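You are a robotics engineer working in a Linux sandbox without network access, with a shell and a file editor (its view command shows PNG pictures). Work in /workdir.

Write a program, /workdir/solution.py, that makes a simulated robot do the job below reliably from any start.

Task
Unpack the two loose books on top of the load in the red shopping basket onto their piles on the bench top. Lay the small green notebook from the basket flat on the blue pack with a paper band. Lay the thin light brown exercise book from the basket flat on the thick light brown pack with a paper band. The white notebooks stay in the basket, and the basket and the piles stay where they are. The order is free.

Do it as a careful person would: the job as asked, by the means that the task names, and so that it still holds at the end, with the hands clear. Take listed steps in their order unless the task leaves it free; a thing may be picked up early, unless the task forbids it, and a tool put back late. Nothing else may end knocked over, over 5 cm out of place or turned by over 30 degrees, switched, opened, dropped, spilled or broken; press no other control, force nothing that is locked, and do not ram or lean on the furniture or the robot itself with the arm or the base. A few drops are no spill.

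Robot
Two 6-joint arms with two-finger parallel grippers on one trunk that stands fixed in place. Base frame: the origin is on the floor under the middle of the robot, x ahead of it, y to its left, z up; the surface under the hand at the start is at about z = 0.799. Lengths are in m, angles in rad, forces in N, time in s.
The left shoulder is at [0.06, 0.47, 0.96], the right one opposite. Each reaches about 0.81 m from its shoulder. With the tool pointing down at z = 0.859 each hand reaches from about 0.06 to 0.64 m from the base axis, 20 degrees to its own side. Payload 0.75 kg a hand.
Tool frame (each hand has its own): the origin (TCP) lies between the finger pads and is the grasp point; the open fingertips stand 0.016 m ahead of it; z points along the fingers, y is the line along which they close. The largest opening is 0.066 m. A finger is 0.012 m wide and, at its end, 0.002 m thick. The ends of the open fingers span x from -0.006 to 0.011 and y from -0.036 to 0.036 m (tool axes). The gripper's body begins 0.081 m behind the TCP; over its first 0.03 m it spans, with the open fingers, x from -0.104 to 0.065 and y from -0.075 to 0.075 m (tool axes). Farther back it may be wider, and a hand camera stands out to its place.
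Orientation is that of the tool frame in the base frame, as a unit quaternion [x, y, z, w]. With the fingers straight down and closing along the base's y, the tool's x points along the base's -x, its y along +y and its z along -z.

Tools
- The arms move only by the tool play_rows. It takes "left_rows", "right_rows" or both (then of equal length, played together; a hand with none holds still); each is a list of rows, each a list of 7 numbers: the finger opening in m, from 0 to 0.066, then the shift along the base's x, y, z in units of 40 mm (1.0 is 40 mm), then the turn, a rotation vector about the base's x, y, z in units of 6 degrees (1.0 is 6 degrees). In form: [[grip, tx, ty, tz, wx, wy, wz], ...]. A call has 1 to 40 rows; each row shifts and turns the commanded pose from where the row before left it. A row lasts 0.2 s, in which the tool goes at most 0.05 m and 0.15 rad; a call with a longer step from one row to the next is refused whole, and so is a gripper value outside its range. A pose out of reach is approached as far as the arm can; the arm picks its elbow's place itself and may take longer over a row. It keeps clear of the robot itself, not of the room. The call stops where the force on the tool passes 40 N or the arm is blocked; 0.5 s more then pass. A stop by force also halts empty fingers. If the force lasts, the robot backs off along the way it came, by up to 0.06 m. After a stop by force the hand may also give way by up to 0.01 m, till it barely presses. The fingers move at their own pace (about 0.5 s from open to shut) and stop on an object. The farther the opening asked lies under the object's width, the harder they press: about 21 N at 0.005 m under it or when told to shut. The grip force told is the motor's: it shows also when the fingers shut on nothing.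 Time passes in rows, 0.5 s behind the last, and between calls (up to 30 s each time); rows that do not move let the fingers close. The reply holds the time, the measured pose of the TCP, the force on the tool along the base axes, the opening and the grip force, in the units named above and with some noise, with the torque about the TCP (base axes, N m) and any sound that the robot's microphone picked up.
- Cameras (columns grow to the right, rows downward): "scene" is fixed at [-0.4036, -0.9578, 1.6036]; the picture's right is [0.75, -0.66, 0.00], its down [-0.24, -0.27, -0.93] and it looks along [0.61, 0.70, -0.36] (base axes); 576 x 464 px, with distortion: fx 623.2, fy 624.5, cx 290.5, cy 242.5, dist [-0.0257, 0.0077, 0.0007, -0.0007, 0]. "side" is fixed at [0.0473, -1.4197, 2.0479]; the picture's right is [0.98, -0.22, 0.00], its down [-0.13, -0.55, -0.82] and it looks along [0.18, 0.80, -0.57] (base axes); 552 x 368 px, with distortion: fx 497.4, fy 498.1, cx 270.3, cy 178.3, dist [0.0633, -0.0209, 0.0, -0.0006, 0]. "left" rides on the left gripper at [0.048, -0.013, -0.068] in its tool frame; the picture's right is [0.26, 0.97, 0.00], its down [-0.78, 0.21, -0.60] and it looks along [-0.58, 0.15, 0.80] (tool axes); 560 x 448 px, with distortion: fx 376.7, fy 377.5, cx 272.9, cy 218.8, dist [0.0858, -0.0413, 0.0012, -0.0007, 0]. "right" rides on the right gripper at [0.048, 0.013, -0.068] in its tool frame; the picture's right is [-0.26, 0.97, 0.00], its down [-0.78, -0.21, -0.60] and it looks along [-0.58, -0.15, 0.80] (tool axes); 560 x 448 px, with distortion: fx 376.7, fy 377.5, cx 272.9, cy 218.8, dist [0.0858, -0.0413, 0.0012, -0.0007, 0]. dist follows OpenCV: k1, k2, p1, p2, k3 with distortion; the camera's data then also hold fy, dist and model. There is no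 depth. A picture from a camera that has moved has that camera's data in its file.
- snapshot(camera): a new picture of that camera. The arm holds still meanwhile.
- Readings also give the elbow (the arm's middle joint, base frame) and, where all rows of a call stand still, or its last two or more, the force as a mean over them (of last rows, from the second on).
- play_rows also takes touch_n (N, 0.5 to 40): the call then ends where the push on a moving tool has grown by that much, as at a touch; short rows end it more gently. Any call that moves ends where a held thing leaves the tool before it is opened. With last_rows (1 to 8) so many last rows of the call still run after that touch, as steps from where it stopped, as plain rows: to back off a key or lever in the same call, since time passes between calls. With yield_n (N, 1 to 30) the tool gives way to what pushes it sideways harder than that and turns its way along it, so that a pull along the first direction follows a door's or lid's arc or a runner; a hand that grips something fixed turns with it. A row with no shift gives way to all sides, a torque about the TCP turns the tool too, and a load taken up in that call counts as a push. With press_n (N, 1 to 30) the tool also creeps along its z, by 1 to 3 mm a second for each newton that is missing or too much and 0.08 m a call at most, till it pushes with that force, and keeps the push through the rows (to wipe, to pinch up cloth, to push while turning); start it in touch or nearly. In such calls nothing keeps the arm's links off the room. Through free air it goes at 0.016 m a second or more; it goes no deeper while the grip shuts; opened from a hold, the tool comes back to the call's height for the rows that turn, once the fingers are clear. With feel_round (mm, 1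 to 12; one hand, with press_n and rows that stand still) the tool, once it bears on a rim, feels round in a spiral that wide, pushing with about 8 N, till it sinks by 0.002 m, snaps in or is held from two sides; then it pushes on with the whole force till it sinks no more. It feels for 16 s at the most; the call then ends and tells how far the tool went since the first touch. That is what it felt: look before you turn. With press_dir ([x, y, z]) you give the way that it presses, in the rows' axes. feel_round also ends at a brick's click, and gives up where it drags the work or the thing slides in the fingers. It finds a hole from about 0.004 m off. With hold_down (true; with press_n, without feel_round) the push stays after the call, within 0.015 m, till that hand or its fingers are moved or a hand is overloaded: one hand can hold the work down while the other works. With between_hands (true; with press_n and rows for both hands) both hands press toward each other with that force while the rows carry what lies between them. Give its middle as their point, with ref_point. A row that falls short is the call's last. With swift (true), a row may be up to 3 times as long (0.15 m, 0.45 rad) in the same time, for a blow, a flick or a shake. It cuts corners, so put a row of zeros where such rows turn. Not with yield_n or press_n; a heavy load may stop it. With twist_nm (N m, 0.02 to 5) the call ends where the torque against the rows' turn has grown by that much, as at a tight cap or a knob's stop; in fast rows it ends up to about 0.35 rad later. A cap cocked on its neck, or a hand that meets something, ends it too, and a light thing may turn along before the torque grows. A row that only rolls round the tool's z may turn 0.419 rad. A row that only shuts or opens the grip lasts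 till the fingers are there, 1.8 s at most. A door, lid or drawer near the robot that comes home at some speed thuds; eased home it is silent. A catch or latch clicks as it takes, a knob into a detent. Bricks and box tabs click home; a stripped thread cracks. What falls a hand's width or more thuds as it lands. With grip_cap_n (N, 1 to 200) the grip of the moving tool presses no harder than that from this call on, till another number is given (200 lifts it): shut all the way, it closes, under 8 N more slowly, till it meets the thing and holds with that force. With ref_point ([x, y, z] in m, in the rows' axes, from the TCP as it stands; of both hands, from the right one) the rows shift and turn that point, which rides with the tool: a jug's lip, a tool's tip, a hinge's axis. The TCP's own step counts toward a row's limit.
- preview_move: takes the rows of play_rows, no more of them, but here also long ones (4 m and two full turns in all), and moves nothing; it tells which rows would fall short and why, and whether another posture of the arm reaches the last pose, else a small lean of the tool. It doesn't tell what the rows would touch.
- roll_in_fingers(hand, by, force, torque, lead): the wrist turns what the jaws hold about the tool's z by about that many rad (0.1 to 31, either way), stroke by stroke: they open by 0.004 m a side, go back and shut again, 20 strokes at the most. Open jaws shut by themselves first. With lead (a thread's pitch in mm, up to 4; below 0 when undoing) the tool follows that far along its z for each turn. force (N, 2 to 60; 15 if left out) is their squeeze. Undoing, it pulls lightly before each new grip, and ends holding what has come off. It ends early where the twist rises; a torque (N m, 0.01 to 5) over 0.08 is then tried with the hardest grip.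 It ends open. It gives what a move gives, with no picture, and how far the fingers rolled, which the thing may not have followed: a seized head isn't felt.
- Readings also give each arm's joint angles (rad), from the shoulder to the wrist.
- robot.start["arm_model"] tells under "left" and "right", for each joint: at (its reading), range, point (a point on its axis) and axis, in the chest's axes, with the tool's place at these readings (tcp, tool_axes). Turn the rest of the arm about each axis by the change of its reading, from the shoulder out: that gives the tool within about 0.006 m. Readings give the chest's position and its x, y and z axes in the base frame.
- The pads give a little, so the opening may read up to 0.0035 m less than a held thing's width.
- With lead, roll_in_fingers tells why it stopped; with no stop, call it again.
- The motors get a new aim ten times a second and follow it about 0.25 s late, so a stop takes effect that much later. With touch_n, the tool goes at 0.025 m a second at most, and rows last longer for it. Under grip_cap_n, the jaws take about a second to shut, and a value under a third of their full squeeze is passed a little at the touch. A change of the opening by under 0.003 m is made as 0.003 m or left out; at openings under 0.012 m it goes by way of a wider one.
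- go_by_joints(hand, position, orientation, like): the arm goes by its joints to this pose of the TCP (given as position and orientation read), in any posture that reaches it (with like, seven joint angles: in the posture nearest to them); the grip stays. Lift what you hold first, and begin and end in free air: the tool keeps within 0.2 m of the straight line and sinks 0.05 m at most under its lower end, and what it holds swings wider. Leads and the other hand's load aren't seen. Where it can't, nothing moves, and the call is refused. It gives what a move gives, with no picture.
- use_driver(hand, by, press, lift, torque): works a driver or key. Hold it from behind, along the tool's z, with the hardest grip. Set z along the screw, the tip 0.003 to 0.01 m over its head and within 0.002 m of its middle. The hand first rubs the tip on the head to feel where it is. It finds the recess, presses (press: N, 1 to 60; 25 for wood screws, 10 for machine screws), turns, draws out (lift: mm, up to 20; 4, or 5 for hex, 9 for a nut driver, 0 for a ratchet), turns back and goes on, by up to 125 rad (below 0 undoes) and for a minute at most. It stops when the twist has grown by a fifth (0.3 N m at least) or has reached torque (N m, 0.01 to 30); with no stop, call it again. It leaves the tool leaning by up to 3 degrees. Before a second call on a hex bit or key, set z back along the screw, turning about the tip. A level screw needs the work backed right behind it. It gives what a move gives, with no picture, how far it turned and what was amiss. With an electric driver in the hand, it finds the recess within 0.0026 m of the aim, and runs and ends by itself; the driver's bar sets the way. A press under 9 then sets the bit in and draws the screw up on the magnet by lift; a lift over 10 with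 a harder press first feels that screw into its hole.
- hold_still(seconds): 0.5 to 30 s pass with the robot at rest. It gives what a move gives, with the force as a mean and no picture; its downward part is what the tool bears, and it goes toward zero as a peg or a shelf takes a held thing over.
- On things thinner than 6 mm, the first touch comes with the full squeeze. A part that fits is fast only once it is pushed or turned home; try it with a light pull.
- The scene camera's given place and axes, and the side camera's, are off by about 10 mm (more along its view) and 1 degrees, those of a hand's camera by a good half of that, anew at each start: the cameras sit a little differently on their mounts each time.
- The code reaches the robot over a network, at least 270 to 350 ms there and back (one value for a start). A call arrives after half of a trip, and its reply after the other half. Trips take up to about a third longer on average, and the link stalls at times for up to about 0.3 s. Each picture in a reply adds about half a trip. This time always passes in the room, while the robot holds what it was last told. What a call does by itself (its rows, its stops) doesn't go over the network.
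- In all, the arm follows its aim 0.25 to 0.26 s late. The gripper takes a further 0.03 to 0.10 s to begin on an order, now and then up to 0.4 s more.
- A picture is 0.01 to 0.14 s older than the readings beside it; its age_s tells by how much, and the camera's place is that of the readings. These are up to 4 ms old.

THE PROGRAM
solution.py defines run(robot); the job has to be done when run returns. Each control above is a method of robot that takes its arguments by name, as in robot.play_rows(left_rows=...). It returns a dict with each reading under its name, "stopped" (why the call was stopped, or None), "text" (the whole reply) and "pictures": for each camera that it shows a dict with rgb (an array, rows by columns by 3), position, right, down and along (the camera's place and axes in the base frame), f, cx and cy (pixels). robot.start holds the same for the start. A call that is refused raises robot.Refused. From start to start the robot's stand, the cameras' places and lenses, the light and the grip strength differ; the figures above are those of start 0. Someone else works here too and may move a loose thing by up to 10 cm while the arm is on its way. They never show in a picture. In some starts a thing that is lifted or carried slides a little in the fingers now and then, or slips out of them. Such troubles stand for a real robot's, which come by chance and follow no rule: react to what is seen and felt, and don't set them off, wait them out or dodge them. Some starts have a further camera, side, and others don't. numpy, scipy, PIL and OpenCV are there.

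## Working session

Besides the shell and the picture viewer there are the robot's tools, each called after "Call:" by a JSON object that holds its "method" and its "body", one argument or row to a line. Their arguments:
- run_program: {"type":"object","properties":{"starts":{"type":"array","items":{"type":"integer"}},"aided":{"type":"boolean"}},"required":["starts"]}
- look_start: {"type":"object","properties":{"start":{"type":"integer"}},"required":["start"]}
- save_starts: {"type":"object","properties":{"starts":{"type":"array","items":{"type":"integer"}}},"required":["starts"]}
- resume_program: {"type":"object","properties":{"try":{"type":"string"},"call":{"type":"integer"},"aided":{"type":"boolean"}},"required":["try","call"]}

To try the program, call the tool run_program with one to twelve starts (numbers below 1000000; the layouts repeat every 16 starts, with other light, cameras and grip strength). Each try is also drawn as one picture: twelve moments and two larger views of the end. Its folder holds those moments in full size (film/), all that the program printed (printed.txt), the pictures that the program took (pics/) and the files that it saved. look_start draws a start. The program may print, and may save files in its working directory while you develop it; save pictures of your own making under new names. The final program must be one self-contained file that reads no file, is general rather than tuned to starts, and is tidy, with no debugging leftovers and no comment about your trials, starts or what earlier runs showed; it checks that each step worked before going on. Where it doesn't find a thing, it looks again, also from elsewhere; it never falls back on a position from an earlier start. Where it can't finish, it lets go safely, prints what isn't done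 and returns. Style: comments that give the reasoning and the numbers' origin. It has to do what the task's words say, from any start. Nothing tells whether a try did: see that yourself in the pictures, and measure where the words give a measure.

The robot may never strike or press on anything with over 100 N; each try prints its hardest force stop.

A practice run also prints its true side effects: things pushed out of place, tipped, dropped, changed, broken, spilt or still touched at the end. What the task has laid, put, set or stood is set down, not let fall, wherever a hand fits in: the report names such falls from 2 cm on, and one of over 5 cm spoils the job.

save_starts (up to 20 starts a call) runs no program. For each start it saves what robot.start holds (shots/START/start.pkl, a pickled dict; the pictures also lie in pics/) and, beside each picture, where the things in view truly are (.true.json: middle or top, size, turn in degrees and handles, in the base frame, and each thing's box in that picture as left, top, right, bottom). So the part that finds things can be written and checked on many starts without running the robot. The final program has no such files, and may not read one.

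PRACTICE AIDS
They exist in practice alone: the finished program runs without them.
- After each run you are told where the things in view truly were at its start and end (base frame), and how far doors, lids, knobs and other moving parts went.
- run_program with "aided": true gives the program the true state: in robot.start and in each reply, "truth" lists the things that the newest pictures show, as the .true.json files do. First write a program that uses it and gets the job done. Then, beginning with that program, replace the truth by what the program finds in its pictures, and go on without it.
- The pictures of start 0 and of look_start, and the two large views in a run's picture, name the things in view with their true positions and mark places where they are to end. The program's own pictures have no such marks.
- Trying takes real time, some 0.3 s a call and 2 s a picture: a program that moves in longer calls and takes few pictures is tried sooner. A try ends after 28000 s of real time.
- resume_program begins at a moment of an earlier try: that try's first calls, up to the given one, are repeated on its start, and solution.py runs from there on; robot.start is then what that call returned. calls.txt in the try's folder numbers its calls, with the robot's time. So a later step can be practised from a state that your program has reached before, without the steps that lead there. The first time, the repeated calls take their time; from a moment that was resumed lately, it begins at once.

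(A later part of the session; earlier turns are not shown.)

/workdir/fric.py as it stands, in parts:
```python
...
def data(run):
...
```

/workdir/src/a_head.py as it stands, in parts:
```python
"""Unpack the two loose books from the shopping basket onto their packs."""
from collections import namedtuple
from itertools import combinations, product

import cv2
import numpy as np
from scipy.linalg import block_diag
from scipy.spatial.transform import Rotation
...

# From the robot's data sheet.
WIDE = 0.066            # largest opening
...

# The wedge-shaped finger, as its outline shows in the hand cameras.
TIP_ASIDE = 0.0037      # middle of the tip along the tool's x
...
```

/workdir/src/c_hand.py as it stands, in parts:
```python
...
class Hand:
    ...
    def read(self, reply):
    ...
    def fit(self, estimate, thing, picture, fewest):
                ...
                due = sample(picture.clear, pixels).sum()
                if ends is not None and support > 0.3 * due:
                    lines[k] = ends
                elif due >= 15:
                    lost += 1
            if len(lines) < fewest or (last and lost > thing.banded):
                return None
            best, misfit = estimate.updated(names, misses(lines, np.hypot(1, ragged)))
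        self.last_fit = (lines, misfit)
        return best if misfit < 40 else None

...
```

Call:
{"method": "run_program", "body": {
  "starts": [3,5,0],
  "aided": true
}}

```text
start 3: the program ran to its end; ended at 362 s after 236 calls; force stops 0; side effects: none; picture: runs/014_start3/film.png
truly, at the start (base frame, m): small plain notebook middle [0.494, -0.008, 1.198], turned -96.0 degrees; small notebook pack of six middle [0.441, -0.319, 0.932], turned -6.0 degrees; exercise book middle [0.526, -0.006, 1.19], turned -96.0 degrees; exercise book pack of six middle [0.501, 0.308, 0.907], turned -96.0 degrees; notebook pack of five middle [0.461, -0.321, 0.895], turned -96.0 degrees; notebook pack of five middle [0.461, -0.321, 0.86], turned -96.0 degrees; bench basket rear handle middle [0.573, -0.197, 1.169], turned to -0.0 degrees (shut 0.0, open 92.0); notebook pack of four middle [0.523, 0.326, 0.867], turned -6.0 degrees; bench basket pull handle middle [0.618, 0.264, 1.033], turned to -0.0 degrees (shut 0.0, open 140.0); notebook pack of five middle [0.461, -0.321, 0.825], turned -96.0 degrees; notebook pack of four middle [0.528, 0.376, 0.827], turned -6.0 degrees; bench basket front handle middle [0.608, 0.163, 1.169], turned to -0.0 degrees (shut 0.0, open 92.0); bench basket rear left wheel middle [0.426, -0.18, 0.838], turned to -0.0 degrees (shut 0.0, open 360.0)
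truly, at the end (base frame, m): small plain notebook middle [0.441, -0.328, 0.957], turned -6.0 degrees; small notebook pack of six middle [0.441, -0.319, 0.932], turned -6.0 degrees; exercise book middle [0.502, 0.308, 0.93], turned 174.0 degrees; exercise book pack of six middle [0.501, 0.308, 0.907], turned -96.0 degrees; bench basket rear handle middle [0.573, -0.197, 1.169], turned to -0.0 degrees (shut 0.0, open 92.0); notebook pack of five middle [0.461, -0.321, 0.895], turned -96.0 degrees; bench basket pull handle middle [0.618, 0.264, 1.033], turned to -0.0 degrees (shut 0.0, open 140.0); bench basket front handle middle [0.608, 0.163, 1.169], turned to -0.0 degrees (shut 0.0, open 92.0); notebook pack of five middle [0.461, -0.321, 0.86], turned -96.0 degrees; notebook pack of four middle [0.523, 0.326, 0.867], turned -6.0 degrees
truly, parts that move: bench basket rear handle turns from 0 (shut) to 92 (open) degrees: -0 at the start, -0 to -0 on the way, -0 at the end; bench basket pull handle turns from 0 (shut) to 140 (open) degrees: -0 at the start, -0 to -0 on the way, -0 at the end; bench basket front handle turns from 0 (shut) to 92 (open) degrees: -0 at the start, -0 to -0 on the way, -0 at the end; bench basket rear left wheel turns from 0 (shut) to 360 (open) degrees: -0 at the start, -0.1 to -0 on the way, -0.1 at the end; white grid notebook cover turns from 0 (shut) to 180 (open) degrees: -0 at the start, -0 to -0 on the way, -0 at the end; bench basket rear right wheel turns from 0 (shut) to 360 (open) degrees: -0 at the start, -0.1 to -0 on the way, -0.1 at the end; white ruled notebook cover turns from 0 (shut) to 180 (open) degrees: -0 at the start, -0 to -0 on the way, -0 at the end; bench basket front left wheel turns from 0 (shut) to 360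 (open) degrees: -0.1 at the start, -0.1 to -0.1 on the way, -0.1 at the end

start 5: the program ran to its end; ended at 362 s after 237 calls; force stops 0; side effects: none; picture: runs/014_start5/film.png
truly, at the start (base frame, m): small plain notebook middle [0.506, -0.006, 1.188], turned -85.0 degrees; small notebook pack of six middle [0.499, -0.318, 0.922], turned 5.0 degrees; exercise book middle [0.526, -0.005, 1.18], turned -85.0 degrees; exercise book pack of six middle [0.448, 0.31, 0.897], turned -85.0 degrees; bench basket pull handle middle [0.571, 0.287, 1.023], turned to -0.0 degrees (shut 0.0, open 140.0); notebook pack of four middle [0.467, 0.332, 0.857], turned 5.0 degrees; notebook pack of five middle [0.519, -0.316, 0.885], turned -85.0 degrees; notebook pack of four middle [0.463, 0.381, 0.817], turned 5.0 degrees; bench basket front handle middle [0.579, 0.186, 1.159], turned to -0.0 degrees (shut 0.0, open 92.0); notebook pack of five middle [0.519, -0.316, 0.85], turned -85.0 degrees; bench basket rear handle middle [0.608, -0.175, 1.159], turned to -0.0 degrees (shut 0.0, open 92.0); notebook pack of five middle [0.519, -0.316, 0.815], turned -85.0 degrees
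truly, at the end (base frame, m): small plain notebook middle [0.498, -0.326, 0.947], turned 5.0 degrees; small notebook pack of six middle [0.499, -0.318, 0.922], turned 5.0 degrees; exercise book middle [0.451, 0.312, 0.92], turned -176.0 degrees; exercise book pack of six middle [0.448, 0.31, 0.897], turned -85.0 degrees; bench basket pull handle middle [0.571, 0.287, 1.023], turned to -0.0 degrees (shut 0.0, open 140.0); bench basket front handle middle [0.579, 0.186, 1.159], turned to -0.0 degrees (shut 0.0, open 92.0); bench basket rear handle middle [0.608, -0.175, 1.159], turned to -0.0 degrees (shut 0.0, open 92.0); notebook pack of four middle [0.467, 0.332, 0.857], turned 5.0 degrees; notebook pack of five middle [0.519, -0.316, 0.885], turned -85.0 degrees
truly, parts that move: bench basket pull handle turns from 0 (shut) to 140 (open) degrees: -0 at the start, -0 to -0 on the way, -0 at the end; bench basket front handle turns from 0 (shut) to 92 (open) degrees: -0 at the start, -0 to -0 on the way, -0 at the end; bench basket rear handle turns from 0 (shut) to 92 (open) degrees: -0 at the start, -0 to -0 on the way, -0 at the end; bench basket rear left wheel turns from 0 (shut) to 360 (open) degrees: -0 at the start, -0 to -0 on the way, -0 at the end; white grid notebook cover turns from 0 (shut) to 180 (open) degrees: -0 at the start, -0 to -0 on the way, -0 at the end; bench basket rear right wheel turns from 0 (shut) to 360 (open) degrees: -0 at the start, -0 to -0 on the way, -0 at the end; white ruled notebook cover turns from 0 (shut) to 180 (open) degrees: -0 at the start, -0 to -0 on the way, -0 at the end; white grid notebook cover turns from 0 (shut) to 180 (open) degrees: -0 at the start, -0 to -0 on the way, -0 at the end

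start 0: the program ran to its end; ended at 371 s after 242 calls; force stops 0; side effects: none; picture: runs/014_start0/film.png
truly, at the start (base frame, m): small plain notebook middle [0.442, -0.024, 1.189], turned -90.0 degrees; small notebook pack of six middle [0.411, -0.334, 0.924], turned 0.0 degrees; exercise book middle [0.462, -0.023, 1.182], turned -90.0 degrees; exercise book pack of six middle [0.41, 0.296, 0.899], turned -90.0 degrees; notebook pack of five middle [0.431, -0.334, 0.887], turned -90.0 degrees; bench basket pull handle middle [0.53, 0.264, 1.025], turned to -0.0 degrees (shut 0.0, open 140.0); bench basket rear handle middle [0.531, -0.199, 1.161], turned to -0.0 degrees (shut 0.0, open 92.0); notebook pack of five middle [0.431, -0.334, 0.852], turned -90.0 degrees; notebook pack of four middle [0.43, 0.316, 0.859], turned 0.0 degrees; notebook pack of four middle [0.43, 0.366, 0.819], turned 0.0 degrees; bench basket front handle middle [0.53, 0.163, 1.161], turned to -0.0 degrees (shut 0.0, open 92.0); notebook pack of five middle [0.431, -0.334, 0.817], turned -90.0 degrees; bench basket rear left wheel middle [0.383, -0.197, 0.83], turned to -0.0 degrees (shut 0.0, open 360.0)
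truly, at the end (base frame, m): small plain notebook middle [0.411, -0.342, 0.949], turned 1.0 degrees; small notebook pack of six middle [0.411, -0.333, 0.924], turned 0.0 degrees; exercise book middle [0.416, 0.295, 0.922], turned 180.0 degrees; exercise book pack of six middle [0.41, 0.296, 0.899], turned -90.0 degrees; bench basket rear handle middle [0.531, -0.199, 1.161], turned to -0.0 degrees (shut 0.0, open 92.0); bench basket pull handle middle [0.53, 0.264, 1.025], turned to -0.0 degrees (shut 0.0, open 140.0); bench basket front handle middle [0.53, 0.163, 1.161], turned to -0.0 degrees (shut 0.0, open 92.0); notebook pack of five middle [0.431, -0.333, 0.887], turned -90.0 degrees; notebook pack of four middle [0.43, 0.316, 0.859], turned 0.0 degrees; notebook pack of five middle [0.431, -0.333, 0.852], turned -90.0 degrees
truly, parts that move: bench basket pull handle turns from 0 (shut) to 140 (open) degrees: -0 at the start, -0 to -0 on the way, -0 at the end; bench basket rear handle turns from 0 (shut) to 92 (open) degrees: -0 at the start, -0 to -0 on the way, -0 at the end; bench basket front handle turns from 0 (shut) to 92 (open) degrees: -0 at the start, -0 to -0 on the way, -0 at the end; bench basket rear left wheel turns from 0 (shut) to 360 (open) degrees: -0 at the start, -0 to -0 on the way, -0 at the end; white grid notebook cover turns from 0 (shut) to 180 (open) degrees: -0 at the start, -0 to -0 on the way, -0 at the end; bench basket rear right wheel turns from 0 (shut) to 360 (open) degrees: -0 at the start, -0 to -0 on the way, -0 at the end; white ruled notebook cover turns from 0 (shut) to 180 (open) degrees: -0 at the start, -0 to -0 on the way, -0 at the end; bench basket front left wheel turns from 0 (shut) to 360 (open) degrees: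 -0 at the start, -0 to -0 on the way, -0 at the end
```

```bash
cd /workdir && grep -vE "fit .* ok|refused" runs/014_start3/out.txt | cut -c1-125; for s in 5 0; do echo == $s; grep -A6 "FORCED drop" runs/014_start$s/out.txt | cut -c1-125; grep -E "FAIL|DIP|lies" runs/014_start$s/out.txt| cut -c1-125; done
```

```text
Trouble: FORCED confirm.
recover #24 t38 r [ 341. -469. 1246.] open 0.0661 T 494 -8 top 1203 yaw -6 tilt 0 L210 
pinch #50 t73 r [ 413.   -5. 1201.] open 0.0095 T 495 -7 top 1206 yaw -6 tilt 1 L210 rel [ 1. -1. 82.] -3
draw_out #55 t80 r [ 373.   -1. 1199.] open 0.0095 T 454 -4 top 1203 yaw -6 tilt 0 L210 rel [ 1. -1. 81.] -3
pinch #61 t88 r [ 413.   -4. 1200.] open 0.0095 T 455 -4 top 1205 yaw -6 tilt 0 L210 rel [ 2. -1. 42.] -3
lift #64 t93 r [ 415.   -1. 1260.] open 0.0095 T 456 -1 top 1266 yaw -6 tilt 0 L210 rel [ 2. -0. 41.] -3
carry #69 t102 r [ 341. -469. 1244.] open 0.0095 T 367 -437 top 1253 yaw 52 tilt 1 L210 rel [-3.  1. 41.] -3
TROUBLE in slide_in FORCED at pile
slide_in #75 t112 r [ 423. -435.  975.] open 0.0095 T 431 -396 top 982 yaw 84 tilt 1 L210 rel [-6.  1. 40.] -3
Trouble: FORCED at pile.
recover #103 t160 r [ 341. -469. 1246.] open 0.0655 T 454 -4 top 1203 yaw -6 tilt 0 L210 
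pinch #130 t197 r [ 410.   -0. 1200.] open 0.0095 T 455 -3 top 1206 yaw -6 tilt 1 L210 rel [ 2.  0. 45.] 0
lift #133 t202 r [ 413.    4. 1252.] open 0.0095 T 457 1 top 1258 yaw -6 tilt 0 L210 rel [ 2. -0. 45.] -0
carry #138 t210 r [ 341. -469. 1244.] open 0.0095 T 370 -434 top 1252 yaw 55 tilt 1 L210 rel [-4.  1. 46.] -0
slide_in #144 t220 r [ 423. -437.  974.] open 0.0095 T 433 -393 top 981 yaw 84 tilt 1 L210 rel [-6.  1. 45.] -0
set_down #147 t226 r [ 425. -437.  970.] open 0.0461 T 434 -393 top 962 yaw 85 tilt 0 L210 
withdraw #150 t231 r [ 422. -541. 1022.] open 0.0661 T 434 -393 top 962 yaw 85 tilt 0 L210 
push #160 t246 r [ 428. -462. 1003.] open 0.0661 T 441 -328 top 962 yaw 84 tilt 0 L210 
The green notebook lies on the blue pack, 7 mm off its middle.
pinch #188 t287 l [ 455.    3. 1195.] open 0.0052 T 526 -6 top 1198 yaw -6 tilt 1 L194 rel [ 3.  1. 72.] -1
draw_out #192 t292 l [ 419.    6. 1193.] open 0.0052 T 490 -2 top 1195 yaw -6 tilt 1 L194 rel [ 2.  1. 72.] -1
pinch #197 t299 l [ 456.    3. 1195.] open 0.0052 T 492 -4 top 1199 yaw -6 tilt 1 L194 rel [ 3.  1. 37.] -0
lift #200 t303 l [ 457.    1. 1250.] open 0.0052 T 493 -6 top 1256 yaw -6 tilt 2 L194 rel [ 4.  1. 37.] -0
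FORCED drop
carry #208 t317 l [ 341.  469. 1244.] open 0.005 T 364 429 top 1247 yaw -55 tilt 1 L194 rel [ 4.  3. 46.] -0
slide_in #214 t327 l [514. 397. 950.] open 0.005 T 505 349 top 952 yaw 264 tilt 1 L194 rel [ 5.  2. 48.] -1
set_down #217 t333 l [515. 396. 946.] open 0.0412 T 504 348 top 933 yaw 264 tilt 0 L194 
withdraw #220 t338 l [ 524.  494. 1001.] open 0.0657 T 504 348 top 933 yaw 264 tilt 0 L194 
TROUBLE in push FORCED push
push #228 t349 l [516. 411. 922.] open 0.0657 T 502 308 top 933 yaw 264 tilt 0 L194 
Trouble: FORCED push.
recover #233 t356 l [ 345.  474. 1244.] open 0.0657 T 502 308 top 933 yaw 264 tilt 0 L194 
The exercise book lies on the brown pack, 1 mm off its middle.
== 5
FORCED drop
   #205 refused it found no way there; nothing moved
carry #208 t317 l [ 340.  469. 1246.] open 0.0045 T 374 432 top 1249 yaw -49 tilt 1 L175 rel [-6.  2. 50.] 6
slide_in #214 t328 l [442. 399. 941.] open 0.0045 T 448 351 top 943 yaw -86 tilt 1 L175 rel [-7.  1. 48.] 5
set_down #218 t334 l [442. 396. 934.] open 0.0414 T 448 349 top 923 yaw -86 tilt 0 L175 
withdraw #221 t339 l [451. 487. 988.] open 0.066 T 448 349 top 923 yaw -86 tilt 0 L175 
   #223 fit l exerc ok e013 chi 0 446 350 924 yaw -85.3 177x172 T 448 349 top 923 yaw -86 tilt 0 L175
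The green notebook lies on the blue pack, 8 mm off its middle.
The exercise book lies on the brown pack, 2 mm off its middle.
== 0
FORCED drop
   #211 refused it found no way there; nothing moved
carry #214 t327 l [ 341.  468. 1245.] open 0.0048 T 373 426 top 1251 yaw -55 tilt 2 L179 rel [-2. -0. 53.] 0
slide_in #220 t337 l [410. 391. 937.] open 0.0048 T 417 336 top 942 yaw -90 tilt 2 L179 rel [-6. -0. 55.] -1
set_down #223 t342 l [410. 388. 933.] open 0.0411 T 416 334 top 924 yaw -89 tilt 0 L179 
withdraw #226 t347 l [424. 476. 984.] open 0.0654 T 416 334 top 924 yaw -89 tilt 0 L179 
   #228 fit l exerc ok e01 chi 1 415 342 922 yaw -88.6 178x175 T 416 334 top 924 yaw -89 tilt 0 L179
   #119 fit r green FAIL e0123 chi 63 745 3 1097 yaw -89.7 210x150 T 406 -29 top 1195 yaw -1 tilt 0 L210
The green notebook lies on the blue pack, 9 mm off its middle.
The exercise book lies on the brown pack, 5 mm off its middle.
```

```bash
cd /workdir && python3 - <<'E'
s=open('src/c_hand.py').read()
s=s.replace("        self.last_fit = (lines, misfit)\n        return best if misfit < 40 else None",
"        # Eight residuals at the most: a chi-square of 40 is far beyond what noise explains.\n        return best if misfit < 40 else None")
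open('src/c_hand.py','w').write(s)
s=open('src/a_head.py').read()
a=s.index('"""Unpack'); b=s.index('from collections')
s='''"""Unpack the two loose books from the shopping basket onto their packs.

Everything is measured with the hand cameras. The edges of the covers, seen from several
places, give both where the books and packs lie and how far the arms' readings are off.
Each arm then serves the pile on its own side of the basket.
"""
'''+s[b:]
a=s.index("# From the robot's data sheet."); b=s.index('# The wedge-shaped finger')
s=s[:a]+'''# From the robot's data.
WIDE = 0.066                    # largest opening
TIP_AHEAD = 0.016               # fingertips ahead of the TCP
MOVING = [0, 1, 3, 4, 5, 6]     # the third of the seven listed joints never turns
ON_TOP = np.pi / 2              # the roll that puts the camera over fingers that lie side by side

# Rough heights of the bench, of a full basket on it and of the piles. They only aim the search
# and keep the waypoints clear; every place that is touched comes from the pictures.
BENCH = 0.8
LOAD = BENCH + 0.39
PILES = BENCH + 0.13

'''+s[b:]
open('src/a_head.py','w').write(s)
E
cat > build.sh <<'E'
#!/bin/bash
cd /workdir; cat src/a_head.py src/b_vision.py src/c_hand.py src/d_job.py > solution.py
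if [ "$1" != final ]; then
sed -i 's/^        return best if misfit < 40 else None/        self.last_fit = (lines, misfit)\n&/' solution.py
cat src/z_dev.py >> solution.py
fi
python3 -m py_compile solution.py
E
cat > summ.sh <<'E'
#!/bin/bash
# summ.sh RUNNUMBER
for d in runs/$1_start*; do echo "== ${d#runs/} $(grep -oE '[0-9]+ mm off' $d/out.txt | tr '\n' ' ')"; grep -E "FAIL|DIP|Trouble|STOP|Not done|heard|Error" $d/out.txt | cut -c1-110 | head -8; done
E
chmod +x summ.sh; bash build.sh
```

```text
(no output)
```

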